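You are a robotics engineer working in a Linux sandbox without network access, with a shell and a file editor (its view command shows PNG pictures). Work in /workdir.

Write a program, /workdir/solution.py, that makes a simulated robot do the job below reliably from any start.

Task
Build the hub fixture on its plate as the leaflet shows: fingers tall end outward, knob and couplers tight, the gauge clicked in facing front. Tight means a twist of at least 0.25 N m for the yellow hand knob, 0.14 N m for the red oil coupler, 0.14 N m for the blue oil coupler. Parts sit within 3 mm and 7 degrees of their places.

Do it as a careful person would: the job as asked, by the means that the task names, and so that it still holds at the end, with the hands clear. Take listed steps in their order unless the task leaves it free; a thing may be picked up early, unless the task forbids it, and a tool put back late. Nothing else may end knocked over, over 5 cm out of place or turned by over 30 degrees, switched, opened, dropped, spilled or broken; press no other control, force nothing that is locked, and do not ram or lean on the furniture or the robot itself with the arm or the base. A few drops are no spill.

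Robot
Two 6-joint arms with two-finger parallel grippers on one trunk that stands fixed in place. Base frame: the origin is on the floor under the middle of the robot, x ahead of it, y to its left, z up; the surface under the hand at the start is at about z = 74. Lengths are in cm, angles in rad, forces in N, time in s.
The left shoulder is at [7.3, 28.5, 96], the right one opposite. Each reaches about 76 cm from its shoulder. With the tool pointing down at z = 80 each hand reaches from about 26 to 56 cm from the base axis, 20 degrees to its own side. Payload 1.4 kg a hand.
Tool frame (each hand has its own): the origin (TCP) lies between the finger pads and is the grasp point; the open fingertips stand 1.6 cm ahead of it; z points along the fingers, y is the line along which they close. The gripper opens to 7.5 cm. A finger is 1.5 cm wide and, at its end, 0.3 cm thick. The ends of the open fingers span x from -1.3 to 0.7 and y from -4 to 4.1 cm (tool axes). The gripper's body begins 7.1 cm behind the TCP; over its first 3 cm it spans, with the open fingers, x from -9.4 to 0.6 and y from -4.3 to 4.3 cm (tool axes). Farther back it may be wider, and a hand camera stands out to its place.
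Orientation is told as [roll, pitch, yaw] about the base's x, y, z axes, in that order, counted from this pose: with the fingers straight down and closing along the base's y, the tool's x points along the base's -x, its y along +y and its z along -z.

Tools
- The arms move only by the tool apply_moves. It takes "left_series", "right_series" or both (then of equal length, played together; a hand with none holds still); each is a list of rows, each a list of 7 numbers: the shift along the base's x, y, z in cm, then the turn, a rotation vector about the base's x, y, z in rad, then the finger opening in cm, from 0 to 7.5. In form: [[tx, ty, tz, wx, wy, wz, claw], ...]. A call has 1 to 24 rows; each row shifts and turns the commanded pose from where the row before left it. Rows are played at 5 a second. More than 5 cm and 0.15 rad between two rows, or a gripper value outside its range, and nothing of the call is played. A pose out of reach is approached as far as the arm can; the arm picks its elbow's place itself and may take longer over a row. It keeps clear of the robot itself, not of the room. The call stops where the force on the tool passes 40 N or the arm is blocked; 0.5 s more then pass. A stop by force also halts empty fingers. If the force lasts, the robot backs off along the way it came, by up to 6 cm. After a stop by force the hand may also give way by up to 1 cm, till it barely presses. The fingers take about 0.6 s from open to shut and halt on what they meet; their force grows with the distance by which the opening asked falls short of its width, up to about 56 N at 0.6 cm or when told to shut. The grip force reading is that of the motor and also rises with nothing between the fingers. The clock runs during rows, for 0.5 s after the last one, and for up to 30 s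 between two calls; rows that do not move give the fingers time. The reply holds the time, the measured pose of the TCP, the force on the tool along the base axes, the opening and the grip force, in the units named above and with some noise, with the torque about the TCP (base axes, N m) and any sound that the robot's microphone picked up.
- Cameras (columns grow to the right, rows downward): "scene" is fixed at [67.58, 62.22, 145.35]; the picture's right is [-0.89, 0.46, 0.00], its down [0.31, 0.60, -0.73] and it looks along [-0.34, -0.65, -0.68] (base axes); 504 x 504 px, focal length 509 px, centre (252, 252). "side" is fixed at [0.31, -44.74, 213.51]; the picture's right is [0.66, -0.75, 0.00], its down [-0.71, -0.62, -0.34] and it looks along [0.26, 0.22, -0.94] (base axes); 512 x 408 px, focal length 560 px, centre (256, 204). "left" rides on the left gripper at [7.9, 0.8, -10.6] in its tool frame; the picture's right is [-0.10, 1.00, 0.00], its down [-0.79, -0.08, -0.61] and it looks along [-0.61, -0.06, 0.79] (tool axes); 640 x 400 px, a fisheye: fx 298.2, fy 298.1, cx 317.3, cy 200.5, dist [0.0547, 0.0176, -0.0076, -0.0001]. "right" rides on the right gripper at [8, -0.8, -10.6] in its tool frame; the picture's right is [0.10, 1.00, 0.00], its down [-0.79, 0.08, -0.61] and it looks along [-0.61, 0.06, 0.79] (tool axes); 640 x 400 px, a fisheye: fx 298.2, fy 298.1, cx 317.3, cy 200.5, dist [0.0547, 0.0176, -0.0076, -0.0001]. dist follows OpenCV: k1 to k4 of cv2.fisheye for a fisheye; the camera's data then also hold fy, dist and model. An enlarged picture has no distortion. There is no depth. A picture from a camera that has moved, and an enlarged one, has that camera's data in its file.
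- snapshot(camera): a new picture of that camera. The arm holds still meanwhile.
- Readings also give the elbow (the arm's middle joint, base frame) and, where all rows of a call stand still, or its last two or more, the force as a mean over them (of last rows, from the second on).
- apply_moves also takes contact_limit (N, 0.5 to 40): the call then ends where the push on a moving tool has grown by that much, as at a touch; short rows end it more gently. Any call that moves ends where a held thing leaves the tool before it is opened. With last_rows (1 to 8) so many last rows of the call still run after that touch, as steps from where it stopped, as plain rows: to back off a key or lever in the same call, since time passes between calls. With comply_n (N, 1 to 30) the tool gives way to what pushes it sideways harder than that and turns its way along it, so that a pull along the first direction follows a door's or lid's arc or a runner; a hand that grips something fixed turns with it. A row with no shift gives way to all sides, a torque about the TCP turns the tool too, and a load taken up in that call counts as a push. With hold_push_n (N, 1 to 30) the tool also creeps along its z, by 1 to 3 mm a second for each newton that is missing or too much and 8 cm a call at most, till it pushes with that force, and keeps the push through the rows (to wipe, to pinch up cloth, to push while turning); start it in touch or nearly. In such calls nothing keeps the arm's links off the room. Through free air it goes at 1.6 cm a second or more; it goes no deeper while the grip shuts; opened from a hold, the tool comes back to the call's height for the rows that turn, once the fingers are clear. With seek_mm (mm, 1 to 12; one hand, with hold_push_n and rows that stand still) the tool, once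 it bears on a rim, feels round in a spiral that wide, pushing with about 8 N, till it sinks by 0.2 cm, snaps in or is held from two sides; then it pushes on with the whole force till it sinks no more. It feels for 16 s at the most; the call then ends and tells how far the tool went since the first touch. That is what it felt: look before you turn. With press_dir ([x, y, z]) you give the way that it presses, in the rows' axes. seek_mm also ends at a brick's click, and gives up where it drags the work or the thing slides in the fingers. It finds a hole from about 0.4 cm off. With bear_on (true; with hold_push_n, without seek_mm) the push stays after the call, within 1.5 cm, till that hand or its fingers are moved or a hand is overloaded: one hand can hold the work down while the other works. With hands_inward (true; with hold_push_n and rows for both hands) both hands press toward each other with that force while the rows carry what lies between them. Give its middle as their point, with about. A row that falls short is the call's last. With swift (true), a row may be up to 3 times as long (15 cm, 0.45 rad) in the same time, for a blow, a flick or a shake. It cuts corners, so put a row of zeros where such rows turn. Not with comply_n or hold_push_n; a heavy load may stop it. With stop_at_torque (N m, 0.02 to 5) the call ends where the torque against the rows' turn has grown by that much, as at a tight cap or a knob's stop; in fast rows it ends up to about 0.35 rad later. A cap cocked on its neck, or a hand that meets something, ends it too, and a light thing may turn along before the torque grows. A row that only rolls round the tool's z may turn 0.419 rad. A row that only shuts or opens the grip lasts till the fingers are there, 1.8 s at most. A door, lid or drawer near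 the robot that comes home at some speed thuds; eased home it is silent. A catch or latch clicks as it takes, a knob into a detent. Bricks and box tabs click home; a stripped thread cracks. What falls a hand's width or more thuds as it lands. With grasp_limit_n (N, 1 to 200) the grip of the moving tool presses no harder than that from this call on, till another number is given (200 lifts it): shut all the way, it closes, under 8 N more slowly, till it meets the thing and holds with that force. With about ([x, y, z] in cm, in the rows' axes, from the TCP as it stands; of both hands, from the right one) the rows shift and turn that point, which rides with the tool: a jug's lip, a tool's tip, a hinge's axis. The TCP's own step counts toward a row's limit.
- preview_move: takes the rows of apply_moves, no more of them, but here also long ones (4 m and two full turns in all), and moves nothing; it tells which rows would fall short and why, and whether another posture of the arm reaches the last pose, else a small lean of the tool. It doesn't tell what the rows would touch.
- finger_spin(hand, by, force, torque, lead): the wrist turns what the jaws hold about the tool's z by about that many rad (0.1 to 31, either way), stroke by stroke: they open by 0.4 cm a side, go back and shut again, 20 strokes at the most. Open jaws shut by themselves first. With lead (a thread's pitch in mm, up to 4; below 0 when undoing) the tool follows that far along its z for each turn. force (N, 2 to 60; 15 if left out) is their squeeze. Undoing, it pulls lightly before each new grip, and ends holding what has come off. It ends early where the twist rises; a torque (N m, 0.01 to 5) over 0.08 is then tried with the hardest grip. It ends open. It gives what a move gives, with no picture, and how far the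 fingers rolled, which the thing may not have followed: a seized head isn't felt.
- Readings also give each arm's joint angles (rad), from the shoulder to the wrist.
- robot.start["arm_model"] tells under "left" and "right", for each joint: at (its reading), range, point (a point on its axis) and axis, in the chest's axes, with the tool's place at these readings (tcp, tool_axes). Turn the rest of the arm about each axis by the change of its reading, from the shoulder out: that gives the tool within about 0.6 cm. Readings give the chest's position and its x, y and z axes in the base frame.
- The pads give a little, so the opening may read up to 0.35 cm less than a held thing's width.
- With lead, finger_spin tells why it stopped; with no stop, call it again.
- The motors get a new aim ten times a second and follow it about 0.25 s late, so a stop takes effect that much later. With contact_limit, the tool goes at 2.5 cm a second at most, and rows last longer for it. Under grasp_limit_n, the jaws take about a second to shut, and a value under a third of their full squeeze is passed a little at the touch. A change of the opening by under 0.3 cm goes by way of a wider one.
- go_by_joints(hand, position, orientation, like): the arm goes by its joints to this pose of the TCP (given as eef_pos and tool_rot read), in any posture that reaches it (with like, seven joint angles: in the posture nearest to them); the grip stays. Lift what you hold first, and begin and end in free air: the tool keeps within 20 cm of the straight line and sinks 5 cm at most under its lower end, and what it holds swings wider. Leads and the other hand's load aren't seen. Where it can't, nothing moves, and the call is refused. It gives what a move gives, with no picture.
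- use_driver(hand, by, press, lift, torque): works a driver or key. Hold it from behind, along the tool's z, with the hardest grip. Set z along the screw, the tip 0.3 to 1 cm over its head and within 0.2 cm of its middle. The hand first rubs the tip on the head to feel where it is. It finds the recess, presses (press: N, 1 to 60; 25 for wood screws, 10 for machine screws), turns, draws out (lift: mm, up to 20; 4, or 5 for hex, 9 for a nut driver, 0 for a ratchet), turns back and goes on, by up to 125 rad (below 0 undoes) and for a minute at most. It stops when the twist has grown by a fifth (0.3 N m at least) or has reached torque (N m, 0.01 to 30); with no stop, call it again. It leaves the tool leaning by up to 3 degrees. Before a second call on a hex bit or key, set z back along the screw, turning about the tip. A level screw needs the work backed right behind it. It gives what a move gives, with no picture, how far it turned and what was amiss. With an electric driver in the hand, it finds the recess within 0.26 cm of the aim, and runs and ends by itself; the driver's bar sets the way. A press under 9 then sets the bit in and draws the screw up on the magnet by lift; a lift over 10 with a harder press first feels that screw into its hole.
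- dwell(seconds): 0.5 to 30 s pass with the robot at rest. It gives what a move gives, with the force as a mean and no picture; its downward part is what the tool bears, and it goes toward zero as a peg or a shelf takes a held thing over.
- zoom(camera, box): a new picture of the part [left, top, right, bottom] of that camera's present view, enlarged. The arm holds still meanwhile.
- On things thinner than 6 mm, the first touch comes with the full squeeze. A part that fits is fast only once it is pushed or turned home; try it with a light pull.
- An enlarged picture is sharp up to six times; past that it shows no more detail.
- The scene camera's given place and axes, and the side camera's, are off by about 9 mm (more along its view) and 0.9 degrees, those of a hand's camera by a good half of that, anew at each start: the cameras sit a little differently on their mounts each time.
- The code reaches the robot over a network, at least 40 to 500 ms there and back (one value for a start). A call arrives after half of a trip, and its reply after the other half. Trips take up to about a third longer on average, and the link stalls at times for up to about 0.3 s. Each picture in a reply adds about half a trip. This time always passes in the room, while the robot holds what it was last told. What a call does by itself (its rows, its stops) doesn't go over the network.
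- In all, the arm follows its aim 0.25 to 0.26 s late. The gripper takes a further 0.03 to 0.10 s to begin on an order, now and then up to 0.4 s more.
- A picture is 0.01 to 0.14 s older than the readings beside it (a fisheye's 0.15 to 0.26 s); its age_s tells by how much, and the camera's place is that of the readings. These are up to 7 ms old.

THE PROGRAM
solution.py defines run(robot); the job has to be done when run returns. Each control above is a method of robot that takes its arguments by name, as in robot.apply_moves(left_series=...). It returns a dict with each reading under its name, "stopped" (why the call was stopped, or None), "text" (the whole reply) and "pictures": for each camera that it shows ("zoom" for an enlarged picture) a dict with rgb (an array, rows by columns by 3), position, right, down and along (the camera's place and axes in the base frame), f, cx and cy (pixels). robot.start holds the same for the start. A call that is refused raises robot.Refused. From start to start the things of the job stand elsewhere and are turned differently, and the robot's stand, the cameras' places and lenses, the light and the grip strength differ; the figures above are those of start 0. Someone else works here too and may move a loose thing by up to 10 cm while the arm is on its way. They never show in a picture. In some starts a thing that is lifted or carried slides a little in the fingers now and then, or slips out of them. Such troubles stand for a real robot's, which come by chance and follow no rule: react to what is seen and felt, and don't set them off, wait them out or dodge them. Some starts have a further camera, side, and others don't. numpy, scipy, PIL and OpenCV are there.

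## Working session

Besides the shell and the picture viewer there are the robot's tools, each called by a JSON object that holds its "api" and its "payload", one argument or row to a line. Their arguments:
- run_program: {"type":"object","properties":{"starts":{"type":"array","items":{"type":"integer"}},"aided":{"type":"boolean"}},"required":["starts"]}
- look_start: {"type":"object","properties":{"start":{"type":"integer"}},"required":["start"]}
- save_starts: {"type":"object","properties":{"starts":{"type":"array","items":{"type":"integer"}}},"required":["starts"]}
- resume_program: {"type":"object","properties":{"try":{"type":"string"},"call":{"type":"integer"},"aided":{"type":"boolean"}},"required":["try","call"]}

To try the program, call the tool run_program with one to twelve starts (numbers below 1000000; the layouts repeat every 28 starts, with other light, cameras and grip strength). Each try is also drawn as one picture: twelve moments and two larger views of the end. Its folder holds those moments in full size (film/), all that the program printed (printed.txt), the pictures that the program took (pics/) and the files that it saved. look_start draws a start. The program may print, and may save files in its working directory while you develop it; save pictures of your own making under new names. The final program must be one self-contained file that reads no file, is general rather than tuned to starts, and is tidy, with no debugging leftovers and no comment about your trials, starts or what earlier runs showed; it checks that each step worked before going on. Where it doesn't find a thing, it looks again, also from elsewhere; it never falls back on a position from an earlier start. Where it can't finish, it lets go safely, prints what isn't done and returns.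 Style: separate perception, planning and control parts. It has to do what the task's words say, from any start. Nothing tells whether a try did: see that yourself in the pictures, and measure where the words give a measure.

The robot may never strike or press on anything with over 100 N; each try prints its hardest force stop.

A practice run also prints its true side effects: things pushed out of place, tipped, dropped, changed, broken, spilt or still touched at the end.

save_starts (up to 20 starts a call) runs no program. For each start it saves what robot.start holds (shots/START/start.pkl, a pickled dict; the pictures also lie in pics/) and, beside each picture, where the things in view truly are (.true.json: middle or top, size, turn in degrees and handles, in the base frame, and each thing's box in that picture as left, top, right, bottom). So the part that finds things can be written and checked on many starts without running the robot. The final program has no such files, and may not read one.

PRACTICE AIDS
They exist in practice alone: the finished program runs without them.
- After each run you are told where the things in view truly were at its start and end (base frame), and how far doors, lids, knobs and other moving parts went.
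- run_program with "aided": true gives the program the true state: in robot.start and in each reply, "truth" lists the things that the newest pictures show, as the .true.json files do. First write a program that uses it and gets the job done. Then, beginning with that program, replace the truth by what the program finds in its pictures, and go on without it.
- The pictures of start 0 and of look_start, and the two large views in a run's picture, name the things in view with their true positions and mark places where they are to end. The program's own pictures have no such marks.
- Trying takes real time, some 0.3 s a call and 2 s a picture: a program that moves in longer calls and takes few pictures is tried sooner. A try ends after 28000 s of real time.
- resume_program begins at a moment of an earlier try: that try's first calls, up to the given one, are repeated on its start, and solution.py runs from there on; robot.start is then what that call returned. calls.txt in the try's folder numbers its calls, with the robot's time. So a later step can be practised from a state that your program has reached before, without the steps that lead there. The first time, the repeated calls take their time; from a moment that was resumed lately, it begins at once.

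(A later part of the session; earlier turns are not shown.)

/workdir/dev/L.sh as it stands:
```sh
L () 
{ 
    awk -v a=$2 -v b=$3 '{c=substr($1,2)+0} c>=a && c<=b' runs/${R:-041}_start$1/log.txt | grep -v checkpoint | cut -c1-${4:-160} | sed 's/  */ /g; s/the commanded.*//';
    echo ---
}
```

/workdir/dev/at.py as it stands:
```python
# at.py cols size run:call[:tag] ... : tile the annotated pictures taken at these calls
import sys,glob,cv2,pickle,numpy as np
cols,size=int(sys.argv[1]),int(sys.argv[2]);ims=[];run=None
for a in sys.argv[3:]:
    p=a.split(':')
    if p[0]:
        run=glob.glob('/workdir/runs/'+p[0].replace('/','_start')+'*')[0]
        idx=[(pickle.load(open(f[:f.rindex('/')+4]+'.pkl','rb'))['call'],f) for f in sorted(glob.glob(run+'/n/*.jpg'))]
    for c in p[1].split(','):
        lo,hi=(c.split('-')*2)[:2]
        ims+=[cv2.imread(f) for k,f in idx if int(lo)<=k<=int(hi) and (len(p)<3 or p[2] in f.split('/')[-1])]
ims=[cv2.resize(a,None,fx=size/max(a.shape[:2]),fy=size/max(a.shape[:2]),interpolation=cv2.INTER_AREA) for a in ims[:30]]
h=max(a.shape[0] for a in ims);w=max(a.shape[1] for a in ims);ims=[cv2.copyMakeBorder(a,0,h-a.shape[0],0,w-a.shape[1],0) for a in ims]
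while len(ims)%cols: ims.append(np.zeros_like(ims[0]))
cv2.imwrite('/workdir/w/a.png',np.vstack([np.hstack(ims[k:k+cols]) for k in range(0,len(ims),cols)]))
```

```bash
cd /workdir; cat src/g_planning.py src/h_grasps.py
```

```text
# =============================================================================
# Planning: postures, routes and viewpoints
# =============================================================================

CAMERA_TILT = 37.6 * DEG
SELF_MARGIN = 0.6
PARKED = np.array([-0.35, -0.25, 1.6, 1.5, 1.57, 0.0])


def tool_pose(position, yaw, tilt=0.0):
    """Fingers down, their back toward yaw, their tips swung that way by tilt."""
    return pose(position, about_z(yaw) @ about_y(-tilt) @ TOOL_DOWN)


def posture_room(scene, linkage, joints, gap, load=None, skip=(), enough=2.0):
    """The room that is left around the arm, the hand and its load (points in the tool frame).

    The robot also keeps a margin to its own stand, and goes by its readings for that.
    """
    tool = linkage.tool(joints)
    points, wanted = hand_skin(round(gap * 2 + 0.49) / 2)
    room = scene.room((tool[:3, :3] @ points.T + tool[:3, 3:]).T, wanted, skip, enough)
    if tool[0, 3] < STAND_EDGE + 18:
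        told = linkage.told_pose(joints)
        room = STAND.room(told[:3, :3] @ points.T + told[:3, 3:], np.full(len(points), SELF_MARGIN), room)
    if load is not None:
        room = scene.room(carry(tool, load), np.zeros(len(load)), skip, room)
    limbs = linkage.limbs(joints)
    return scene.room(limbs, np.full(len(limbs), 5.0), skip, room)


def joint_line(start, end, step=0.1):
    return list(np.linspace(start, end, 1 + max(1, math.ceil(np.abs(end - start).max() / step)))[1:])


def plan_route(scene, linkage, start, goal, gap, load=None, skip=()):
    """A joint path that rises as far as it must to keep clear of everything; else the one with most room."""
    def raised(joints, height):
        tool = linkage.tool(joints)
        inward = unit((linkage.shoulder - tool[:3, 3]) * (1, 1, 0))
        for share in (0, 0.2, 0.4, 0.7):
            higher = linkage.joints(shifted(tool, height * (UP + share * inward)))
            if joint_margin(higher) > 0:
                return higher
        return np.clip(joints - (0, height / 50, 0, 0, 0, 0), JOINT_LOW, JOINT_HIGH)

    def room(joints):
        return posture_room(scene, linkage, joints, gap, load, skip, 2.5)

    wanted, best = min(2.5, room(start), room(goal)) - 0.2, (-np.inf, None)
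    for height in (0, 4, 8, 13, 19):
        corners = [start, raised(start, height), raised(goal, height), goal] if height else [start, goal]
        path = sum((joint_line(*leg) for leg in zip(corners, corners[1:])), [])
        least = min(room(joints) for before, after in zip([start] + path, path)
                    for joints in ((before + after) / 2, after))
        if least >= wanted:
            return path
        best = max(best, (least, path), key=lambda entry: entry[0])
    return best[1]


def plan_view(scene, linkage, target, distance, elevation, swing, gap=OPEN, skip=()):
    """Joints for a clear look at the target: as nearly as may be from this elevation and this far off the arm's heading."""
    heading = math.atan2(*(target - linkage.shoulder)[1::-1])
    choices = itertools.product(np.arange(-12, 13) * 15 * DEG, np.arange(35, 106, 10) * DEG, (1.0, 1.25, 0.85))
    for turn_by, rise, scale in sorted(choices, key=lambda choice: abs(choice[0] - swing)
                                       + 2.5 * abs(choice[1] - elevation) + 2 * abs(choice[2] - 1)):
        azimuth = heading + turn_by
        eye = target + scale * distance * about_z(azimuth) @ (-math.cos(rise), 0, math.sin(rise))
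        tool = tool_pose((0, 0, 0), azimuth, math.pi / 2 - rise - CAMERA_TILT + 20 * DEG)
        tool = shifted(tool, eye - carry(tool, linkage.mount[:3, 3]))
        joints = linkage.joints(tool)
        if (joint_margin(joints) > 0.08 and tool[2, 3] > TABLE_Z + 10
                and np.linalg.norm((tool[:3, 3] - linkage.shoulder)[:2]) > 20
                and not scene.hidden(eye, target[None], skip)[0]
                and posture_room(scene, linkage, joints, gap, enough=2.5) >= 2.5):
            return joints
    return None


# =============================================================================
# Planning: how to hold a part on its way
# =============================================================================

PAD = np.array([(0.5, 0, 1.8), (0.1, 0, 1.8), (-1.3, 0, 0.84), (-3.05, 0, -1.13), (0.55, 0, -1.13)])
TILTS = np.array([-38, -34, -28, -20, -10, 0, 8, 16, 24, 29, 32, 35, 38, 42, 46, 50, 55, 61]) * DEG
HOVER = 5.5
SHORT_END = (0, 0.72, 2.5)
EARLY = 0.4

Grip = collections.namedtuple("Grip", "tool across cost")
Hold = collections.namedtuple("Hold", "arm grip site frame opening cost")
Move = collections.namedtuple("Move", "cost take leave")
NO_MOVE = Move(np.inf, None, None)


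def by_cost(entry):
    return entry.cost


def pad_on(point, yaw, tilt):
    """The tool pose at which the lower end of the pads has the height of the point and lies around it."""
    frame = tool_pose((0, 0, 0), 0, tilt)
    x, _, z = carry(frame, PAD).T
    level = z.min() + 0.6
    crossings = [x[a] + (x[b] - x[a]) * (level - z[a]) / (z[b] - z[a])
                 for a, b in zip(range(5), (1, 2, 3, 4, 0)) if (z[a] < level) != (z[b] < level)]
    return upright(*point, yaw) @ shifted(frame, (-np.mean(crossings), 0, -z.min()))


def stands(frame):
    return frame[2, 2] > 0.9


def standing_grips(kind):
    """The ways to take a part that stands, as tool poses in the part's own frame."""
    step = {ROUND: FULL, FULL: 90 * DEG, math.pi: 15 * DEG}.get(kind.period, kind.period)
    for index, yaw in enumerate(np.arange(0, kind.period or 1, step)):
        across = index % 2 if kind.period == FULL else 0
        for (x, z, cost), tilt in itertools.product([SHORT_END] if kind is FINGER and across else kind.purchases, TILTS):
            yield Grip(pad_on((x, 0, z), yaw, tilt), across, cost)


def fallen_grips(kind, frame):
    """The ways to take a part that lies or leans in this pose, each judged by how much of its sides the pads cover."""
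    ground = carry(frame, kind.shape.corners)[:, 2].min()
    for across, sign in itertools.product((0, 1) if kind.period == FULL else (0,), (1, -1)):
        way, face = sign * frame[:3, :3] @ CLOSINGS[across], carry(frame, kind.face(across))
        yaw, middle = math.atan2(-way[0], way[1]), face.mean(axis=0)
        depth = max(-1.0, ground + 0.17 - middle[2])
        for shift, tilt in itertools.product(np.arange(-5, 6) * 0.35, TILTS) if abs(way[2]) < 0.75 else ():
            tool = upright(*middle, yaw) @ pose(rotation=about_x(math.asin(way[2]))) @ pad_on((shift, 0, depth), 0, tilt)
            spots = carry(inverse(tool), face)
            inside = (np.cross(np.roll(PAD, 1, axis=0) - PAD, spots[:, None] - PAD)[..., 1] > 0).all(axis=1)
            covered = min(1.0, inside.sum() / min(len(face), 140))
            if covered > 0.33:
                yield Grip(inverse(frame) @ tool, across, 1.5 * (1 - covered))


def grips(kind, frame):
    return standing_grips(kind) if stands(frame) else fallen_grips(kind, frame)


def posture_cost(linkage, tool, least=0.04):
    """How ill a pose suits the arm; infinite if a joint comes nearer to its end than the least margin."""
    joints = linkage.joints(tool)
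    margin = joint_margin(joints)
    if margin < least:
        return np.inf
    return 4 * max(0, 0.25 - margin) + 3 * max(0, 1.0 - joints[2]) + 0.15 * abs(joints[5]) + 0.3 * abs(joints[4] - 1.57)


class Site:
    """A place where a part is taken or left, with the poses that will do there and what each costs.

    A finger may be taken a little askew. Light parts may be let go early, to slide the last bit into their seats.
    A bold hand may seem to brush its neighbours, and may tip a slim part sideways as it takes it.
    """

    def __init__(self, scene, kind, frame, part=None, seat=False, bold=False):
        self.scene, self.kind, self.frame, self.part, self.seat = scene, kind, frame, part, seat
        self.leeway = (0.15 if seat else 0.3) if bold else 0.03
        self.rise, self.care = (max(4, RIMS[kind][0] + 2.5), 1.0) if seat else (max(HOVER, scene.spitted(frame)), 0.3)
        self.skip = [part] + [other for other in scene.loose(kind)
                              if not part and np.linalg.norm((other.frame - frame)[:3, 3]) < 2]
        self.screwed = seat and kind in TIGHT
        spins = np.arange(0, FULL, 15 * DEG if self.screwed else kind.period or 15 * DEG) if abs(frame[2, 2]) > 0.9 else [0]
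        self.variants = [(frame @ upright(0, 0, 0, spin), 0.0) for spin in spins]
        if kind.flips and not stands(frame):
            self.variants.append((frame @ pose(2 * kind.middle, about_y(math.pi)), 0.0))
        if seat and not self.screwed and kind not in (BODY, GAUGE):
            self.variants += [(shifted(variant, EARLY * UP), 0.7) for variant, _ in self.variants]
        if kind is FINGER and seat:
            self.variants += [(frame @ pose(max(EARLY, 0.045 * abs(roll)) * UP, about_x(roll * DEG)), 0.6 + 0.25 * abs(roll))
                              for roll in (-3, 3, -6, 6, -9, 9, -12, 12, -15, 15)]
        elif kind is FINGER and part and stands(frame):
            self.variants = [(frame @ pose(0.01 * abs(roll) * UP, about_z(yaw * DEG) @ about_x(roll * DEG)),
                              0.07 * abs(yaw) + 0.2 * abs(roll))
                             for yaw, roll in itertools.product((0, -10, 10, -20, 20), (0, -6, 6))]
        if bold and part and stands(frame) and kind.widths[0] < 2:
            self.variants += [(variant @ turned(pose(0.01 * abs(roll) * UP), about_x(roll * DEG), 0.75 * kind.height * UP),
                               cost + 0.1 * abs(roll)) for variant, cost in self.variants if cost < 1
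                              for roll in (-12, 12, -22, 22)]

    def way(self, tool):
        """The hand's way off the site for each cm of height: out from under the stand as far as the pads' plane allows."""
        out = np.array([np.clip(STAND_EDGE + self.kind.radius + 4 - self.frame[0, 3], 0, 6) / self.rise, 0, 0])
        return UP + (out - (out @ tool[:3, 1]) * tool[:3, 1]) * (1, 1, 0)

    def hold(self, arm, grip, limit=np.inf):
        """The best way for this arm to stand here with this grip, if there is one that costs less than the limit."""
        ranked, best, width = [], None, self.kind.widths[grip.across]
        points, wanted = hand_skin(round(width + 0.5))
        for frame, cost in self.variants:
            tool = frame @ grip.tool
            tilt = math.acos(min(1.0, -tool[2, 2]))
            cost += grip.cost + self.care * (0.8 * tilt + 3 * max(0, tilt - 0.6))
            cost += self.part.distrust(grip, tool) if self.part and cost < limit else 0
            if (tilt < (0.8 if self.screwed else 1.16) and cost < limit
                    and (points @ tool[2, :3] - wanted).min() + tool[2, 3] > TABLE_Z - 0.1):
                ranked.append((cost + posture_cost(arm.linkage, tool), frame, tool))
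        for cost, frame, tool in sorted(ranked, key=lambda entry: entry[0]):
            if cost >= limit:
                break
            cost += 0.3 * posture_cost(arm.linkage, shifted(tool, self.rise * self.way(tool)), 0.0)
            cost += self.turning_cost(arm.linkage, tool, width) if self.screwed else 0
            for spare in (1.8, 1.1, 0.6) if self.part else (0.7,):
                opening = min(OPEN, width + spare)
                room = self.room(arm.linkage, tool, opening) if cost < limit else -1
                if room > -self.leeway and not self.part:
                    room = posture_room(self.scene, arm.linkage, arm.linkage.joints(tool), width, skip=self.skip,
                                        enough=room)
                total = cost + 4 * (0.25 - room) + bool(self.part) * 0.7 * (1.8 - spare)
                if room > -self.leeway and total < limit:
                    best, limit = Hold(arm, grip, self, frame, opening, total), total
                if room >= 0.25:
                    break
        return best

    def turning_cost(self, linkage, tool, width):
        """How ill it suits the arm to swing to and fro about the part's axis."""
        cost = 0
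        for angle in (-30 * DEG, 30 * DEG):
            swung = turned(tool, about_z(angle), self.frame[:3, 3])
            cost += 0.4 * posture_cost(linkage, swung)
            if cost < np.inf and posture_room(self.scene, linkage, linkage.joints(swung), width + 1.7,
                                              skip=self.skip, enough=0.1) < 0:
                return np.inf
        return cost

    def holds(self, arms):
        """The good holds here, the best first."""
        holds, limit = [], np.inf
        for grip, arm in itertools.product(sorted(grips(self.kind, self.frame), key=by_cost), arms):
            hold = self.hold(arm, grip, limit)
            if hold:
                holds.append(hold)
                limit = min(limit, hold.cost + (3.5 if stands(self.frame) else 6))
        return sorted(holds, key=by_cost)

    def room(self, linkage, tool, opening):
        """The room that the hand has on its way down to this pose."""
        room, way = 0.25, self.way(tool)
        for height in (0, 1.2, 2.5, 4, 5.5, 8, 10, 12):
            if height <= self.rise and room > -self.leeway:
                room = posture_room(self.scene, linkage, linkage.joints(shifted(tool, height * way)), opening,
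                                    skip=self.skip, enough=room)
        return room


def best_pair(holds, site, limit=np.inf):
    """The cheapest move that joins one of the holds with the same grip at another site."""
    best = NO_MOVE
    for hold in holds:
        other = site.hold(hold.arm, hold.grip, limit - hold.cost)
        if other:
            limit = hold.cost + other.cost
            best = Move(limit, hold, other) if hold.site.part else Move(limit, other, hold)
    return best


def free_spots(scene, part):
    """Places on the table, well away from everything, where the part could stand for a while."""
    grid = np.stack(np.meshgrid(np.arange(-20, 12, 2.0), np.arange(-56, 46, 2.0)), axis=-1).reshape(-1, 2)
    spots = carry(scene.plate, np.c_[grid, np.full(len(grid), -PLATE_THICKNESS)])
    room = np.full(len(spots), 9.0)
    for thing in scene.things([part]):
        room = np.minimum(room, np.linalg.norm(np.maximum(0, np.maximum(thing.low - spots, spots - thing.high))[:, :2],
                                               axis=1))
    room -= part.kind.radius
    usable = (room > 1.3) & scene.on_table(spots, part.kind.radius + 2.5)
    return spots[usable], room[usable]


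def handy_spots(scene, part, arms, near, count):
    """A few free spots, apart from each other and new to the part, that suit these arms and are not far from a point."""
    spots, room = free_spots(scene, part)
    unease = 0.6 * np.maximum(0, 4.5 - room) + 0.02 * np.linalg.norm(spots - near, axis=1)
    for landing in part.landings:
        unease += 0.8 * (np.linalg.norm((spots - landing)[:, :2], axis=1) < 7)
    for arm in arms:
        unease += 0.1 * np.abs(np.linalg.norm((spots - arm.linkage.shoulder)[:, :2], axis=1) - 40)
    for _ in range(min(count, len(spots))):
        spot = spots[unease.argmin()]
        unease[np.linalg.norm(spots - spot, axis=1) < 5] += 2
        yield spot


def plan_relay(takes, leaves, limit):
    """A move to a spot on the table from which a standing part can go on well; its cost is that of both moves."""
    best, part = NO_MOVE, takes[0].site.part
    scene, kind = takes[0].site.scene, part.kind
    for first, second in itertools.product(*({hold.arm.side: hold.arm for hold in holds}.values()
                                             for holds in (takes, leaves))):
        fetch, bring = ([hold for hold in holds if hold.arm is arm][:5]
                        for holds, arm in ((takes, first), (leaves, second)))
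        for spot in handy_spots(scene, part, (first, second), leaves[0].frame[:3, 3], 3):
            for yaw in np.arange(0, kind.period if kind.period > 1 else 0.1, 30 * DEG):
                frame = upright(*spot, yaw) @ kind.tipped(0, 0)
                down, up = (Site(scene, kind, frame, part=taken) for taken in (None, part))
                down.variants, up.variants = [[entry for entry in down.variants if not entry[1]]] * 2
                move = best_pair(fetch, down, limit - bring[0].cost)
                cost = move.cost + best_pair(bring, up, limit - move.cost).cost if move.take else np.inf
                if cost < limit:
                    best, limit = move._replace(cost=cost), cost
    return best


def landings(scene, part, arm, across):
    """Sites on the table where a part, tipped about the pads' line, may be let go to settle, the most upright first.

    One that is to lie is turned so that the arm can tip it far the next time.
    """
    kind, sites = part.kind, []
    for spot in handy_spots(scene, part, [arm], part.middle, 2):
        heading = math.atan2(*(spot - arm.linkage.shoulder)[1::-1])
        for _, degrees, back, forth in (basin for basin in kind.basins if basin[0] == across):
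            yaws = heading + (np.array([90, 270]) - 90 * across if degrees else np.arange(0, 360, 30)) * DEG
            for share in (0, -0.3, 0.3, -0.6, 0.6):
                off = share * (forth if share > 0 else -back)
                if back + 3 <= off <= forth - 3:
                    tipped = kind.tipped(across, degrees + off)
                    site = Site(scene, kind, pose(spot) @ tipped)
                    site.variants = [(upright(*spot, yaw) @ tipped, 2 * abs(share) + abs(degrees) / 20) for yaw in yaws]
                    site.skip.append(part)
                    sites.append(site)
    return sorted(sites, key=lambda site: site.variants[0][1])


def plan_righting(takes, limit):
    """A move that leaves a fallen part on the table upright, or else handier than it is."""
    best, source = NO_MOVE, takes[0].site
    for (_, across), arm in {(hold.arm.side, hold.grip.across): hold.arm for hold in takes}.items():
        holds = [hold for hold in takes if hold.arm is arm and hold.grip.across == across]
        for site in landings(source.scene, source.part, arm, across):
            move = best_pair(holds, site, limit)
            best, limit = (move, move.cost) if move.take else (best, limit)
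    return best


def plan_move(arms, parts, target, bold):
    """The best move of one of the parts to the target, or to the table first if that serves better."""
    sources = [Site(target.scene, part.kind, part.frame, part=part, bold=bold) for part in parts]
    leaves, best = target.holds(arms), NO_MOVE
    for source in sources:
        best = min(best, best_pair(leaves, source, best.cost) if stands(source.frame) else NO_MOVE, key=by_cost)
    for source in sorted(sources, key=lambda source: not stands(source.frame)) if leaves else ():
        if best.cost < leaves[0].cost + (1.5 if best.take and best.leave.site.seat else 2.5):
            break
        takes = source.holds(arms)
        if takes and stands(source.frame):
            best = min(best, plan_relay(takes, leaves, best.cost - 0.8), key=by_cost)
        elif takes and not best.take:
            best = plan_righting(takes, np.inf)
            best = min(best, best_pair(takes, target, best.cost + leaves[0].cost - 1), key=by_cost)
    return best


def plan_rescue(arms, scene, part):
    """A move to a handier spot for a part that the grown fixture would hem in, or else no move."""
    def best_holds(scene, bold):
        return Site(scene, part.kind, part.frame, part=part, bold=bold).holds(arms)

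    if (not stands(part.frame) or np.linalg.norm((part.frame - scene.plate)[:2, 3]) > 17
            or best_holds(scene.grown(part.kind), False)):
        return NO_MOVE
    takes = best_holds(scene, False) or best_holds(scene, True)
    leaves = Site(scene, part.kind, scene.open_seats(part.kind)[-1], seat=True).holds(arms)
    return plan_relay(takes, leaves, np.inf) if takes and leaves else NO_MOVE
```

```bash
cd /workdir; cat src/b_models.py src/i_arm.py
```

```text
# =============================================================================
# Models: the hand, the bench, the fixture and its parts
# =============================================================================

TABLE_Z, STAND_EDGE = 74.0, 16.0
OPEN = 7.5
PLATE_THICKNESS, MANIFOLD_HEIGHT, STUD_HEIGHT, RACK_HEIGHT = 2.0, 2.5, 9.4, 2.0
DISC_HEIGHT, BOSS_HEIGHT, POCKET_DEPTH, POCKET_MIDDLE = 1.6, 3.2, 1.0, 4.59
DOWEL_HOLES = [(2.105, -5.081), (-2.105, 5.081)]
PIN_HOLES = [(5.081, 2.105), (-5.081, -2.105)]
PORTS = {"red coupler": (-5.8, -14.5), "blue coupler": (0.0, -14.5), "gauge": (5.8, -14.5)}
RACK_SEATS = {"red coupler": 6.1, "blue coupler": 0.0, "gauge": -6.1}


def finger_outline(gap):
    """The edges of both of the gripper's fingers that stand out in the hand's camera."""
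    shape = Shape(0.17)
    for sign in (1, -1):
        tip, knee, root, inner_tip, heel, back = (np.array([x, sign * (y + gap / 2), z]) for x, y, z in (
            (0.532, 0.268, 1.642), (0.508, 0.78, -1.127), (0.573, 2.46, -5.267),
            (0.321, 0.015, 1.806), (-1.29, -0.021, 0.844), (-4.426, 0.18, -2.721)))
        for start, end in ((tip, knee), (knee, root), (inner_tip, heel), (heel, back), (tip, inner_tip)):
            shape.line(0.92 * start + 0.08 * end, 0.08 * start + 0.92 * end)
    return shape


@functools.lru_cache(maxsize=96)
def hand_shape(gap):
    """Fingers, gripper body and wrist in the tool frame."""
    shape = Shape(1.0)
    sections = [(1.8, 0.1, 0.5, 0.27), (0.84, -1.3, 0.55, 0.43), (-1.13, -3.05, 0.55, 0.8),
                (-2.72, -4.45, 0.57, 1.45), (-4.9, -7.4, 0.6, 2.35), (-5.6, -9.4, 0.6, 2.5), (-7.1, -9.4, 0.6, 2.5)]
    for sign in (1, -1):
        loops = [[(back, sign * gap / 2, z), (front, sign * gap / 2, z), (front, sign * (gap / 2 + thick), z),
                  (back, sign * (gap / 2 + thick), z)] for z, back, front, thick in sections]
        for lower, upper in zip(loops, loops[1:]):
            shape.prism(lower, upper)
    shape.box(-9.4, 0.6, -4.3, 4.3, -8.7, -6.9).box(-9.0, -4.4, -3.5, 3.5, -11.3, -8.7)
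    return shape.lathe((3.0, -19.0), (3.0, -8.7), frame=pose((-4.4, 0, 0)))


@functools.lru_cache(maxsize=64)
def hand_skin(gap):
    """Points on the hand and its camera, and the room that each of them should keep."""
    side = [(8.75, -9.8), (10.3, -11.8), (8.45, -13.2), (6.95, -11.2)]
    camera = Shape(1.0).prism(*([(x, y, z) for x, z in side] for y in (-2.1, 2.1))).box(-1.5, 7.5, -1.3, 1.3, -12.4, -11.2)
    points = np.vstack([solid.skin(0.35 if solid.corners[:, 2].min() > -3 else 0.8)
                        for solid in hand_shape(gap).solids + camera.solids])
    if gap <= 1.5:
        points = np.vstack([points, points[np.abs(points[:, 1] - gap / 2) < 0.01] * (1, 0, 1)])
    return points, np.interp(np.linalg.norm(points, axis=1), (2.5, 7, 14), (0.1, 0.3, 0.7))


def plate_shape():
    """The origin is the foot of the stud, x points away from the robot."""
    shape = Shape(0.4).box(-8.5, 8.5, -17, 9, -PLATE_THICKNESS, 0).box(-8, 8, -16.5, -12.5, 0, MANIFOLD_HEIGHT)
    shape.lathe((0.493, 0), (0.493, STUD_HEIGHT), rims=False).ring(0.395, STUD_HEIGHT)
    for x, y in DOWEL_HOLES:
        shape.ring(0.64, 0, upright(x, y, 0))
    for x, y in itertools.product((-7.3, 7.3), (-10, 7.8)):
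        shape.ring(0.215, 0.125, upright(x, y, 0))
    for name, (x, y) in PORTS.items():
        for radius in (0.51,) if name == "gauge" else (0.52, 1.5, 1.82):
            shape.ring(radius, MANIFOLD_HEIGHT, upright(x, y, 0))
    return shape


def rack_shape(half_width, half_length, height, screws, holes=()):
    shape = Shape(0.4).box(-half_width, half_width, -half_length, half_length, 0, height)
    for sign in (1, -1):
        shape.ring(0.215, height + 0.12, upright(0, sign * screws, 0))
        for y in holes:
            shape.ring(0.54, height, upright(0, sign * y, 0))
    return shape


def bar_shape(section, half_length):
    """A long bar along y, in pieces that stay convex in a fisheye's picture."""
    shape, cuts = Shape(5.0), np.linspace(-half_length, half_length, math.ceil(half_length / 7) + 1)
    for ends in zip(cuts, cuts[1:]):
        shape.prism(*([(x, y, z) for x, z in section] for y in ends))
    return shape


def stand_shape():
    """The robot's own beam with the two shoulders on it, in the base frame."""
    shape = bar_shape([(-20, 80.5), (STAND_EDGE, 80.5), (STAND_EDGE, 86), (-20, 86)], 42.5)
    for y in (-30, 30):
        shape.lathe((5.8, 86), (5.8, 104), frame=pose((6, y, 0)))
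    return shape


def leaflet_shape(half_width):
    """The origin is the middle of its front edge."""
    return bar_shape([(0, 0), (13.5, 26.5), (19, 0)], half_width)


def body_shape():
    shape = Shape(0.25).lathe((6.71, 0), (6.8, 0.09), (6.8, DISC_HEIGHT - 0.09), (6.71, DISC_HEIGHT))
    shape.lathe((2.4, DISC_HEIGHT), (2.4, BOSS_HEIGHT - 0.08), (2.32, BOSS_HEIGHT)).ring(1.54, BOSS_HEIGHT)
    for index in range(8):
        shape.loop(carry(upright(0, 0, DISC_HEIGHT, index * 45 * DEG),
                         [(2.98, -0.625, 0), (6.2, -0.625, 0), (6.2, 0.625, 0), (2.98, 0.625, 0)]))
    for holes, radius in ((DOWEL_HOLES, 0.63), (PIN_HOLES, 0.54)):
        for x, y in holes:
            shape.ring(radius, DISC_HEIGHT, upright(x, y, 0))
    return shape


def finger_shape():
    """The tall end lies toward +x."""
    side = [(-1.55, 0), (1.55, 0), (1.55, 3.4), (0.48, 3.4), (-1.55, 1.52)]
    return Shape(0.14).prism(*([(x, y, z) for x, z in side] for y in (-0.59, 0.59)))


def knob_shape():
    corners = [(radius * math.cos(angle), radius * math.sin(angle)) for lobe in range(8)
               for radius, angle in ((2.075, (45 * lobe - 7.5) * DEG), (2.075, (45 * lobe + 7.5) * DEG),
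                                     (1.975, (45 * lobe + 22.5) * DEG))]
    shape = Shape(0.15).lathe((0.9, 0), (0.9, 0.4), rims=False).lathe((1.99, 0.4), (1.99, 1.8), rims=False)
    return shape.ring(0.54, 1.8).loop([(x, y, 0.4) for x, y in corners]).loop([(x, y, 1.8) for x, y in corners])


def coupler_shape():
    """The origin lies under the hexagon; the threaded stem hangs below it."""
    shape = Shape(0.13).lathe((1.19, 0.85), (1.19, 2.68), (1.09, 2.78)).lathe((0.58, 2.78), (0.58, 3.6))
    return shape.lathe((1.25, 0), (1.25, 0.85), rims=False, walls=False).lathe((0.48, -0.9), (0.48, 0))


def gauge_shape():
    """The origin lies under the brass neck, the dial faces -x."""
    case = pose((0, 0, 4.1), about_y(math.pi / 2))
    shape = Shape(0.18).lathe((2.38, -1.05), (2.48, -0.95), (2.48, 0.9), (2.38, 1.0), frame=case)
    shape.ring(2.19, -1.05, case).ring(0.21, -1.08, case)
    return shape.lathe((0.85, 0), (0.85, 1.8), rims=False).ring(0.85, 0).lathe((0.48, -1.2), (0.48, 0))


ROUND, FULL = 0.0, 2 * math.pi
CLOSINGS = np.array([(0.0, 1.0, 0.0), (1.0, 0.0, 0.0)])


class Kind:
    """A sort of part: its shape, the turn about z after which it is the same again, and how it is held.

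    The pads close along its y or, across that, along its x, and find it so wide. Each purchase tells at which x
    they take it when it stands, down to which z they reach, and what that costs.
    """

    def __init__(self, name, shape, colour, period, widths, purchases, force, weight=0.3, flips=False, mirrors=False):
        self.name, self.shape, self.colour, self.period = name, shape, colour, period
        self.widths, self.purchases, self.force, self.flips, self.mirrors = widths, purchases, force, flips, mirrors
        self.weight, corners = weight, shape.corners
        self.radius, self.height = np.linalg.norm(corners[:, :2], axis=1).max(), corners[:, 2].max()
        self.middle = np.array([0, 0, self.height / 2])
        self.skin = np.vstack([solid.skin(0.8) for solid in shape.solids])
        self.balance = np.average([solid.centroid for solid in shape.solids], axis=0,
                                  weights=[solid.volume for solid in shape.solids])

    def coloured(self, frame):
        """The corners of what shows the part's own colour; polished sides mirror the table instead."""
        corners = carry(frame, self.shape.corners)
        return corners[corners[:, 2] > corners[:, 2].mean()] if self.mirrors else corners

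    def tipped(self, across, degrees):
        """The pose on the ground, with the middle over the origin, when it is tipped about a line of closing."""
        tip = turn(degrees * DEG * CLOSINGS[across])
        return pose((*-(tip @ self.middle)[:2], -(self.shape.corners @ tip[2]).min()), tip)

    def basins(self):
        """Each way to rest: the line and the degrees of its tip, and how far it may be off and still sink back."""
        basins = []
        for across in (0, 1) if self.period == FULL else (0,):
            heights = [carry(self.tipped(across, degrees), self.balance)[2] for degrees in range(360)]
            for degrees in range(-140 if self.period == FULL else 0, 91 if self.flips or self.period == FULL else 181):
                back, forth = (next(step for step in range(360) if heights[(degrees + sign * (step + 1)) % 360]
                                    <= heights[(degrees + sign * step) % 360]) for sign in (-1, 1))
                if back and forth and (back + forth > 20 or not degrees):
                    basins.append((across, degrees, -back, forth))
        return basins

    def rests(self, standing):
        """Poses in which it can stand as it is to be fitted, or else rest otherwise, with its middle over the origin."""
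        for across, degrees, _, _ in self.basins:
            if standing == (degrees == 0) and (degrees or not across):
                period = self.period if degrees % 180 == 0 else math.pi if self.flips else FULL
                for yaw in np.arange(0, max(period, 0.01), min(20 * DEG, 0.8 / self.radius)):
                    yield upright(0, 0, 0, yaw) @ self.tipped(across, degrees)

    def settled(self, frame, level):
        """The rest on this level that is nearest to a pose."""
        rest = max((self.tipped(*basin[:2]) for basin in self.basins), key=lambda rest: rest[2, :3] @ frame[2, :3])
        return upright(*carry(frame, self.middle)[:2], level, yaw_of(frame @ inverse(rest))) @ rest

    @functools.lru_cache(maxsize=None)
    def face(self, across):
        """The points of its middle plane at which it has its full width between the pads."""
        steps = np.arange(-3, 7, 0.125)
        points = np.array([side * CLOSINGS[1 - across] + z * UP for side in steps for z in steps])
        half = (np.ptp(self.shape.corners @ CLOSINGS[across]) / 2 - 0.075) * CLOSINGS[across]
        inside = [np.min([solid.distance(points + sign * half) for solid in self.shape.solids], axis=0) < 0
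                  for sign in (1, -1)]
        return points[inside[0] & inside[1]]


DOWEL = Kind("dowel", Shape(0.1).lathe((0.48, 0), (0.6, 0.12), (0.6, 2.68), (0.48, 2.8)),
             "steel", ROUND, (1.2, 1.2), [(0, 1.62, 0), (0, 2.1, 1.2)], 30, flips=True, mirrors=True)
BODY = Kind("body", body_shape(), "steel", math.pi, (4.8, 4.8), [(0, 1.85, 0)], 200, 6.0)
FINGER = Kind("finger", finger_shape(), "mauve", FULL, (1.18, 3.1), [(0.4, 1.35, 0), (0.9, 2.0, 0.35), (1.0, 2.4, 0.7)], 200, 0.7)
PIN = Kind("pin", Shape(0.12).lathe((0.4, 0), (0.48, 0.08), (0.48, 0.87))
           .lathe((0.6, 0.87), (0.695, 0.97), (0.695, 3.58), (0.575, 3.7)),
           "yellow", ROUND, (1.39, 1.39), [(0, 1.9, 0), (0, 2.6, 0.6)], 30)
SPRING = Kind("spring", Shape(0.1).lathe((0.85, 0), (0.85, 2.2)).ring(0.555, 2.2),
              "red", ROUND, (1.7, 1.7), [(0, 1.15, 0), (0.35, 1.15, 0.8), (-0.35, 1.15, 0.8)], 15, flips=True)
COLLET = Kind("collet", Shape(0.16).lathe((1.49, 0), (1.49, 0.88)).lathe((2.3, 0.88), (2.3, 3.4)).ring(1.025, 3.4),
              "steel", ROUND, (4.6, 4.6), [(0, 1.7, 0)], 30, 1.5, mirrors=True)
CONE = Kind("cone", Shape(0.15).lathe((0.9, 0), (1.9, 1.15), (1.9, 2.05), (1.4, 2.4)).ring(0.59, 2.4),
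            "black", ROUND, (3.8, 3.8), [(0, 1.15, 0)], 25, 0.8, mirrors=True)
KNOB = Kind("knob", knob_shape(), "yellow", 45 * DEG, (4.13, 4.13), [(0, 0.35, 0)], 200)
RED_COUPLER = Kind("red coupler", coupler_shape(), "red", ROUND, (2.5, 2.5), [(0, 0.9, 0)], 200, 0.7)
BLUE_COUPLER = Kind("blue coupler", coupler_shape(), "blue", ROUND, (2.5, 2.5), [(0, 0.9, 0)], 200, 0.7)
GAUGE = Kind("gauge", gauge_shape(), "steel", FULL, (4.96, 2.05), [(0, 3.1, 0)], 200, 1.5)

PLATE = plate_shape()
RACK = rack_shape(1.6, 9.35, RACK_HEIGHT, 8.2)
SPARE_RACK = rack_shape(1.8, 9.55, 1.5, 8.75, (2.25, 6.75))
LEAFLET = leaflet_shape(20.7)
STAND = stand_shape()
BENCH_PLAN = {"rack": (RACK, -14.85, -25.55), "spare rack": (SPARE_RACK, -15.55, 0.75),
              "leaflet": (leaflet_shape(38), 15, 0)}
TABLE_SPAN = np.array([(-23.4, -68.0), (45.5, 60.5)])


DOWEL_DEPTH, PIN_DEPTH, RECESS_FLOOR = 1.4, 0.9, 2.4
SEATS = {
    DOWEL: [pose((x, y, -DOWEL_DEPTH)) for x, y in DOWEL_HOLES],
    BODY: [pose()],
    FINGER: [upright(0, 0, DISC_HEIGHT - POCKET_DEPTH, index * 45 * DEG) @ pose((POCKET_MIDDLE, 0, 0))
             for index in (0, 1, 7, 2, 6, 3, 5, 4)],
    PIN: [pose((x, y, DISC_HEIGHT - PIN_DEPTH)) for x, y in PIN_HOLES],
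    SPRING: [pose((0, 0, RECESS_FLOOR))],
    COLLET: [pose((0, 0, RECESS_FLOOR))],
    CONE: [pose((0, 0, 4.7))],
    KNOB: [pose((0, 0, 7.1))],
    **{kind: [pose((*PORTS[kind.name], MANIFOLD_HEIGHT))] for kind in (RED_COUPLER, BLUE_COUPLER, GAUGE)}}
RIMS = {DOWEL: [DOWEL_DEPTH], BODY: [STUD_HEIGHT, 2.8 - DOWEL_DEPTH], FINGER: [POCKET_DEPTH], PIN: [PIN_DEPTH],
        SPRING: [STUD_HEIGHT - RECESS_FLOOR], COLLET: [STUD_HEIGHT - RECESS_FLOOR, SPRING.height, BOSS_HEIGHT - RECESS_FLOOR],
        CONE: [STUD_HEIGHT - 4.7], KNOB: [STUD_HEIGHT - 7.1], RED_COUPLER: [0.9], BLUE_COUPLER: [0.9], GAUGE: [1.2]}
TIGHT, PITCH = {KNOB: 0.25, RED_COUPLER: 0.14, BLUE_COUPLER: 0.14}, 0.15
COUNTS = {kind: len(seats) for kind, seats in SEATS.items()}


# =============================================================================
# Control: one arm with its gripper and camera
# =============================================================================

RUN_UP = np.array([0.012, 0, 0, 0, 0.012, 0.012])
TIP = np.array([0.0, 0.0, 1.2])
DETAIL = 38.0
FRICTION_LAG = np.array([0.005, 0.013, 0.007, 0.006, 0.006, 0.005])


class Trouble(Exception):
    """A step that cannot be done as planned."""


class Stopped(Trouble):
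    """The robot has cut a call short."""


class Hopeless(Trouble):
    """A step for which no way is known at all."""


def told_tool(reply, side):
    rotation = Rotation.from_euler("xyz", reply[side + "_tool_rot"]).as_matrix() @ TOOL_DOWN
    return pose(reply[side + "_eef_pos"], rotation)


class Arm:
    """Moves an arm along joint paths, leading each joint by the lag that its friction causes."""

    def __init__(self, robot, side):
        self.robot, self.side = robot, side
        self.lens = View(robot.start["pictures"][side])
        self.linkage = Linkage(side, inverse(told_tool(robot.start, side)) @ self.lens.given)
        self._read(robot.start)
        self.opening, self.table_hues = OPEN, table_hues(self.lens, np.float32((0.42, 0.04, 4.9)))
        self.point, self.lift, self.sag, self.sounds = TIP, 0.0, np.zeros(6), 0
        self.resume()

    def _read(self, reply):
        self.reply = reply
        self.joints = self.linkage.told_joints(told_tool(reply, self.side))
        self.gap = reply[self.side + "_finger_gap"]

    @property
    def tool(self):
        return self.linkage.tool(self.joints)

    @property
    def torque(self):
        """The torque on the tool about the upright, in N m."""
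        return self.reply[self.side + "_wrist_torque"][2]

    def resume(self):
        """Go on from where the arm stands, as the robot does after it has cut a call short."""
        self.command, self.heading = self.joints.copy(), np.zeros(6)

    def _rows(self, start, end):
        """The fewest even steps between two joint commands that rows can take."""
        for count in itertools.count(1):
            aims = np.linspace(start, end, count + 1)
            tools = [self.linkage.told_pose(aim) for aim in aims]
            steps = np.array([np.r_[(after - before)[:3, 3], turn_vector(after[:3, :3] @ before[:3, :3].T)]
                              for before, after in zip(tools, tools[1:])])
            if (np.linalg.norm(steps.reshape(-1, 2, 3), axis=2) < (4.9, 0.148)).all():
                return [step + [float(self.opening)] for step in steps.tolist()], list(aims[1:])

    def play(self, commands, **options):
        """Send joint commands as rows."""
        pieces = [self._rows(start, end) for start, end in zip([self.command] + list(commands), commands)]
        rows, aims = (sum(lists, []) for lists in zip(*pieces))
        for first in range(0, len(rows), 24):
            self._read(self.robot.apply_moves(**{self.side + "_series": rows[first:first + 24]}, **options))
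            self.command = aims[min(first + 24, len(rows)) - 1]
            self.sounds += bool(self.reply.get("heard"))
            if self.reply["stopped"]:
                self.resume()
                raise Stopped(self.reply["stopped"])

    def follow(self, path, free=True, **options):
        """Go through the joint readings of the path; in free air the sag is learnt on the way."""
        if min(map(joint_margin, path)) < min(-0.03, joint_margin(self.joints) - 0.03):
            raise Trouble(f"a pose is out of the {self.side} arm's reach")
        commands, last = [], self.joints
        for joints in path:
            self.heading = np.where(np.abs(joints - last) > 0.001, np.sign(joints - last), self.heading)
            lead = self.linkage.give(joints, self.point, self.lift * UP) if self.lift else 0
            commands.append(np.clip(joints + self.sag + lead + FRICTION_LAG * self.heading,
                                    JOINT_LOW - (0, 0, 0.1, 0, 0, 0), JOINT_HIGH))
            last = joints
        self.play(commands + commands[-1:], **options)
        if free and np.abs(last - self.joints).max() > 0.06:
            log("  resume", last - self.joints)  #D
            self.command, self.heading = self.joints + self.sag, np.zeros(6)
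        elif free:
            sag = self.sag + 0.6 * (last - self.joints)
            self.sag = np.clip(sag, -0.04, 0.04)
            self.command = self.command + self.sag - sag

    def glide(self, *tools, step=2.0, **options):
        """Go through poses of the tool in straight lines."""
        path = []
        for start, end in zip((self.tool, *tools), tools):
            shift, swing = np.linalg.norm(twist_of(inverse(start) @ end).reshape(2, 3), axis=1)
            count = max(1, math.ceil(max(shift / step, swing / 0.1)))
            path += [self.linkage.joints(blend(start, end, (index + 1) / count)) for index in range(count)]
        self.follow(path, **options)

    def descend(self, tool, high, low=0.0, step=0.45, free=True, way=UP):
        """Come down in a straight line from high above a pose to low above it.

        The joints that stand still on the way down are first run up to their places from one side.
        """
        def above(height):
            return self.linkage.joints(shifted(tool, height * way))

        lift = max(0.0, min(0.7, tool[2, 3] + high - self.tool[2, 3]))
        path = [self.linkage.joints(shifted(self.tool, lift * way))]
        path += [above(high) - share * RUN_UP for share in (1, 0.5, 0)]
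        path += [above(height) for height in np.linspace(high, low, 1 + math.ceil((high - low) / step))[1:]]
        self.follow(path, free=free)

    def rise(self, height):
        """Go straight up, as far as the arm's reach lets it."""
        path = [self.linkage.joints(shifted(self.tool, up * UP)) for up in np.linspace(0, height, 1 + math.ceil(height))[1:]]
        least = min(0.0, joint_margin(self.joints) - 0.02)
        path = list(itertools.takewhile(lambda joints: joint_margin(joints) > least, path))
        if path:
            self.follow(path)

    def grip(self, opening, force=200):
        self.opening = float(np.clip(opening, 0, OPEN))
        self.play([self.command] * 3, grasp_limit_n=force)

    def look(self, point=None, width=10.0):
        """A picture of the hand's camera, enlarged to about this width around the point if one is given."""
        if point is None:
            picture = self.robot.snapshot(camera=self.side)["pictures"][self.side]
        else:
            whole = self.lens
            whole.frame = self.linkage.camera(self.joints)
            size = np.array([whole.width, whole.height])
            half = 0.5 * width * whole.focal[0] / np.linalg.norm(point - whole.frame[:3, 3])
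            half = int(np.clip(half, 40, size.min() / 2))
            centre = np.clip(whole.project(point), half, size - half).astype(int)
            box = [*(centre - half).tolist(), *(centre + half).tolist()]
            picture = self.robot.zoom(camera=self.side, box=box)["pictures"]["zoom"]
        view = View(picture)
        self.table_hues = table_hues(view, self.table_hues)
        view.linkage, view.gap, view.table_hues = self.linkage, self.gap, self.table_hues
        view.joints = self.linkage.told_joints(view.given @ inverse(self.linkage.told_mount))
        view.locate()
        if point is not None and view.scale_at(point) > DETAIL:
            view.shrink(DETAIL / view.scale_at(point))
        return view
```

```bash
cd /workdir; source dev/L.sh; R=046; L 105 70 100 220; echo; L 105 560 770 220
```

```text
[81] missing []
[81] == plan spring 6.15 left 2.30 tilt 46.00 0 up 0.00 roll 0.00 relay [69.909 6.354 73.994] 0.02
[83] resume [ 0.003 -0.09 0.164 -0.11 -0.028 0.013]
[85] other 0.7057777 0.7053883 0.01
[85] refind spring 0.7057777 [ 1.99 -1.731 0.001 0. 0. -0. ]
[85] == plan dowel 2.02 left 3.00 tilt 38.00 0 up 0.40 roll 0.00 direct [45.612 22.971 73.998] 0.05
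[87] refind dowel 0.852948 [ 0.183 0.106 -0.026 -0. -0.001 -0. ]
[89] at grasp [ 0.006 -0.12 -0.097] [-0.118 -0.053 -0.26 ]
[90] gripped dowel 1.09 27.00
[92] held 0.92 89 89 [ 0.204 -0.059 -0.151] [ 0.081 0.17 -0.175] 1.09
[95] held 0.93 89 89 [-0.003 0.002 -0.004] [ 0.053 0.223 -0.116] 1.09
[95] base 0.79 161 [-0.099 -0.141 -0.05 0.002 -0.001 0. ]
[98] dab 1.40 hover [0.168 0.119 1.653] end [0.046 0.035 0.474] bias [0. 0.] [0.146 0.05 0.02 ] [-0.7, 0.6, 0.7]
[99] after [ 0.115 -0.032 0.003 0.002 -0. 0.004] [-2.7, 1.9, 3.9]
---

[561] held 0.72 114 114 [ 0.125 -0.006 -0.178] [ 0.059 0.262 -0.147] 1.31
[564] held 0.86 57 114 [ 0.005 -0.016 -0.004] [ 0.031 0.089 -0.078] 1.31
[564] base 0.64 749 [-0.127 -0.11 -0.029 -0. -0.002 -0.004]
[566] dab 0.90 hover [-0.083 0.078 1.074] end [ 0.026 -0.061 0.403] bias [0. 0.] [-0.23 -0.241 -0.387] [-1.3, 0.4, 0.7]
[567] after [ 0.124 -0.023 0.147 -0.003 -0.006 -0.006] [-0.8, 1.0, 4.7]
[571] base 0.64 677 [-0.048 -0.172 0.012 0. -0.001 -0.005]
[571] seated pin 0.96 73 [-0.001 -0.004 -0.1 0.004 -0.002 -0. ] 1.00
[571] == plan pin 1.07 left 3.19 tilt 24.00 0 up 0.00 roll 0.00 direct [47.201 -1.701 74.007] 0.10
[573] refind pin 0.92517006 [-0.01 0.009 -0.009 0. 0. 0. ]
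[575] at grasp [-0.032 -0.046 -0.162] [ 0.091 0.236 -0.133]
[576] gripped pin 1.29 30.20
[578] held 0.78 92 92 [-0.007 0.015 0.003] [ 0.061 0.294 -0.075] 1.29
[578] new leave 1.38 False
[581] held 0.88 84 92 [ 0.008 0.001 -0.013] [ 0.082 0.409 -0.101] 1.29
[581] base 0.62 1062 [-0.08 -0.163 -0.058 -0.004 -0. -0.006]
[583] dab 0.90 hover [ 0.042 -0.054 1.08 ] end [ 0.143 -0.175 0.77 ] bias [0. 0.] [-0.031 -0.312 -0.443] [0.5, 0.2, 5.3]
[584] stir 1.80 0.30 [-0.028 0.243 -0.066] [-0.537 0.296 -0.183] [0.1, -0.2, 2.5]
[585] after [-0.018 -0.074 -0.054 -0.006 0.001 -0.004] [0.8, 0.8, 6.0]
[589] base 0.59 966 [-0.063 -0.211 0.029 -0.004 0.001 -0.006]
[589] seated pin 0.76 87 [-0.002 -0.005 -0.1 0.002 -0.004 -0. ] 1.00
[589] !! no way is found to bring a spring to its place
[593] missing []
[593] == plan spring 10.04 left 3.50 tilt 42.00 0.80 up 0.00 roll 0.00 direct [70.149 6.184 73.997] 0.04
[595] refind spring 0.8288835 [ 0.171 0.111 -0.015 -0.001 -0. 0. ]
[597] at grasp [-0.172 -0.119 0.229] [-0.343 -0.027 -0.562]
[598] at grasp [-0.07 -0.081 0.278] [-0.212 -0.215 -0.024]
[599] at grasp [0.054 0.154 0.154] [-0.094 -0.183 0.094]
[600] gripped spring 1.65 14.80
[602] held 0.45 146 150 [ 0.107 -0.204 -0.333] [ 0.034 0.395 -0.088] 1.66
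[602] new leave 1.95 False
[605] held 0.55 132 130 [0.096 0.113 0.077] [ 0.045 1.013 -0.115] 1.54
[605] base 0.72 867 [-0.021 -0.053 -0.15 -0.001 -0.005 -0.001]
[608] dab 7.00 hover [ 0.403 -0.144 7.699] end [ 0.573 -0.319 6.964] bias [0. 0.] [-0.147 -1.375 0.127] [1.1, -0.6, 1.7]
[609] stir 1.80 0.30 [0.444 0.037 6.856] [-0.111 -0.802 0.276] [0.8, 0.3, 2.0]
[610] base 0.77 690 [ 0.053 0.164 -0.23 0.001 -0.003 0.003]
[610] touch 0.49 135 off [ 0.027 -0.097] [-0.126 -0.916 0.079] read [0.444 0.037 6.856] held moves [-0.363 0.094 0.073] seat moves [ 0.054 0.228 -0.08 ]
[612] dab 7.00 hover [0.07 0.048 7.746] end [ 0.169 -0.07 7.041] bias [-0.286 0.159] [-0.147 -1.204 0.126] [-0.9, 0.7, 1.8]
[613] stir 1.80 0.40 [0.281 0.152 6.837] [ 0.04 -0.399 0.433] [1.1, 0.5, 1.8]
[614] base 0.77 693 [ 0.062 0.137 -0.238 0.001 -0.003 0.002]
[614] touch 0.50 107 off [ 0.362 -0.076] [ 0.097 -0.465 0.268] read [0.281 0.152 6.837] held moves [ 0.147 -0.03 0.088] seat moves [ 0.066 0.199 -0.088]
[616] dab 7.00 hover [-0.251 0.142 7.245] end [ 0.043 -0.087 6.942] bias [-0.371 0.195] [-0.072 -1.203 0.15 ] [1.0, -0.2, 1.9]
[617] stopped: apply_moves stopped in row 10 (left hand): the held thing left the tool; 
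[617] !! stopped in row 10 (left hand): the held thing left the tool; 
[730] resume [ 0.002 -0.045 0.098 -0.044 0.009 -0.011]
[740] missing ['spring']
[758] missing []
[758] == plan spring 4.25 left 3.50 tilt 32.00 0 up 0.00 roll 0.00 direct [60.211 5.84 77.596] 0.02
[761] other 0.40089345 0.36465788 0.01
[763] other 0.49802724 0.6090043 90.01
[763] confirm spring 0.6090043 [-0.595 -0.426 0.851 -0.168 1.565 0.168]
[763] !! no way is found to bring a spring to its place
---
```

```bash
cd /workdir; source dev/L.sh; R=046; L 103 495 560 220; cat runs/046_start103/printed.txt | head -30; cat dev/sum.py
```

```text
[495] stir 1.80 0.40 [-0.123 0.346 0.089] [-0.075 0.678 0.267] [-2.3, 0.6, 2.3]
[496] after [-0.28 -0.045 0.12 -0.009 0.004 0. ] [0.4, 0.1, 5.2]
[500] base 0.64 1151 [ 0.134 -0.071 -0.023 -0.009 -0.001 0.005]
[500] seated pin 0.80 86 [ 0.035 0.013 -0.057 0. 0.002 -0. ] 1.00
[500] == plan spring 3.27 left 3.50 tilt 55.00 0 up 0.00 roll 0.00 direct [75.24 26.378 73.995] 0.03
[502] other 0.6333406 0.62733996 0.02
[502] refind spring 0.6333406 [-0.339 0.292 -0.004 0. 0. -0. ]
[504] at grasp [ 0.113 -0.302 0.3 ] [-0.24 -0.096 -0.038]
[505] at grasp [0.101 0.097 0.159] [ 0.041 -0.338 0.218]
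[506] gripped spring 1.59 12.20
[508] held 0.78 88 100 [ 0.939 -0.045 -0.311] [-0.004 -0.24 0.016] 1.59
[508] new leave 1.85 False
[511] held 0.88 118 118 [ 0.152 -0.101 -0.004] [ 0. -0.518 -0.003] 1.59
[511] base 0.62 884 [-0.132 -0.137 -0.137 -0.006 -0.005 -0.002]
[513] dab 7.00 hover [-0.021 0.051 7.258] end [ 0.155 -0.111 6.525] bias [0. 0.] [ 0.068 -0.626 0.051] [-0.6, -0.2, 0.9]
[514] stopped: apply_moves stopped in row 17 (left hand): the held thing left the tool; 
[514] !! stopped in row 17 (left hand): the held thing left the tool; 
---
finger: a pose is out of the right arm's reach
finger: the finger does not sit in its place
spring: stopped in row 17 (left hand): the held thing left the tool; the commanded pose is now the measured one
spring: no spring is to be found
spring: no spring is to be found
spring: no spring is to be found
giving up on the spring
not done: 1 x spring, 1 x collet, 1 x cone, 1 x knob, 1 x red coupler, 1 x blue coupler, 1 x gauge
# sum.py prefix: short digest of the logs of the runs with that prefix
import sys,glob,re,os
for run in sorted(glob.glob('/workdir/runs/'+sys.argv[1]+'*')):
    if not os.path.exists(run+'/log.txt'): continue
    L=open(run+'/log.txt').read().split('\n');out=[];seen=[]
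    for l in L:
        c=l.split(']')[0][1:];r=l[len(c)+3:]
        if r.startswith('== plan'):
            m=re.match(r'== plan (\D+) ([\d.]+) (\w)\w+ .* tilt ([\d.]+) ([\d.]+) up (\S+) roll (\S+) (direct|relay).*\] (\S+)',r)
            out.append(f" |{c} {m[1][:3]}{m[3].upper()}{float(m[4]):.0f}{'X' if float(m[5])>2 else 'h'*round(float(m[5])/.35)}{'^' if float(m[6])>.1 else ''}{'~%.0f'%float(m[7]) if float(m[7])>1 else ''}{'_' if float(m[9])>30 else ''}{'>' if m[8]=='relay' else ''}:")
        elif r.startswith('  dab'): out.append('d')
        elif r.startswith('  stir'): out.append('s')
        elif r.startswith('  touch'): out.append('t')
        elif r.startswith('confirm'): out.append('C')
        elif r.startswith('catch'): out.append('c')
        elif r.startswith('tighten'): out.append('T')
        elif r.startswith('seated'): out.append('v')
        elif r.startswith('!!'):
            t=re.sub(r'the |finger |stopped in row|\(.*?\)|;.*','',r[3:])[:28]
            if out and out[-1].endswith(t+'>'): out[-1]=out[-1].replace(' <',' <+',1)
            else: out.append(f' <{c} {t}>')
        elif r.startswith('  heard'): out.append(f' ({r[9:30]})')
        elif r.startswith('missing') and '[]' not in r and r not in seen: seen.append(r);out.append(f' <{c} {r}>')
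    print(os.path.basename(run),re.sub(r'(dst?){3,}',lambda m:'ds*%d'%m[0].count('d'),''.join(out)))
```

```bash
cd /workdir; python dev/at.py 4 420 046/105:85,595,602,605,610,614,761,763 046/103:502,508,511 && ls runs/046_start105 | head -30; cat runs/046_start105/calls.txt | sed -n 600,622p | cut -c1-300
```

```text
calls.txt
film
film.png
log.txt
n
pics
printed.txt
solution.py
state_103.pkl
state_119.pkl
state_137.pkl
state_192.pkl
state_254.pkl
state_271.pkl
state_294.pkl
state_310.pkl
state_331.pkl
state_346.pkl
state_367.pkl
state_382.pkl
state_402.pkl
state_419.pkl
state_459.pkl
state_475.pkl
state_478.pkl
state_496.pkl
state_498.pkl
state_512.pkl
state_554.pkl
state_571.pkl
600 1271.7 s apply_moves
601 1273.8 s apply_moves
602 1274.0 s zoom
603 1278.2 s apply_moves
604 1280.5 s apply_moves
605 1280.8 s zoom
606 1283.8 s apply_moves
607 1285.9 s apply_moves
608 1287.7 s apply_moves
609 1292.3 s apply_moves
610 1292.6 s zoom
611 1295.5 s apply_moves
612 1297.3 s apply_moves
613 1301.8 s apply_moves
614 1302.1 s zoom
615 1304.8 s apply_moves
616 1306.4 s apply_moves
617 1309.1 s apply_moves
618 1310.5 s apply_moves
619 1312.0 s apply_moves
620 1313.4 s apply_moves
621 1316.4 s apply_moves
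622 1316.7 s snapshot
```

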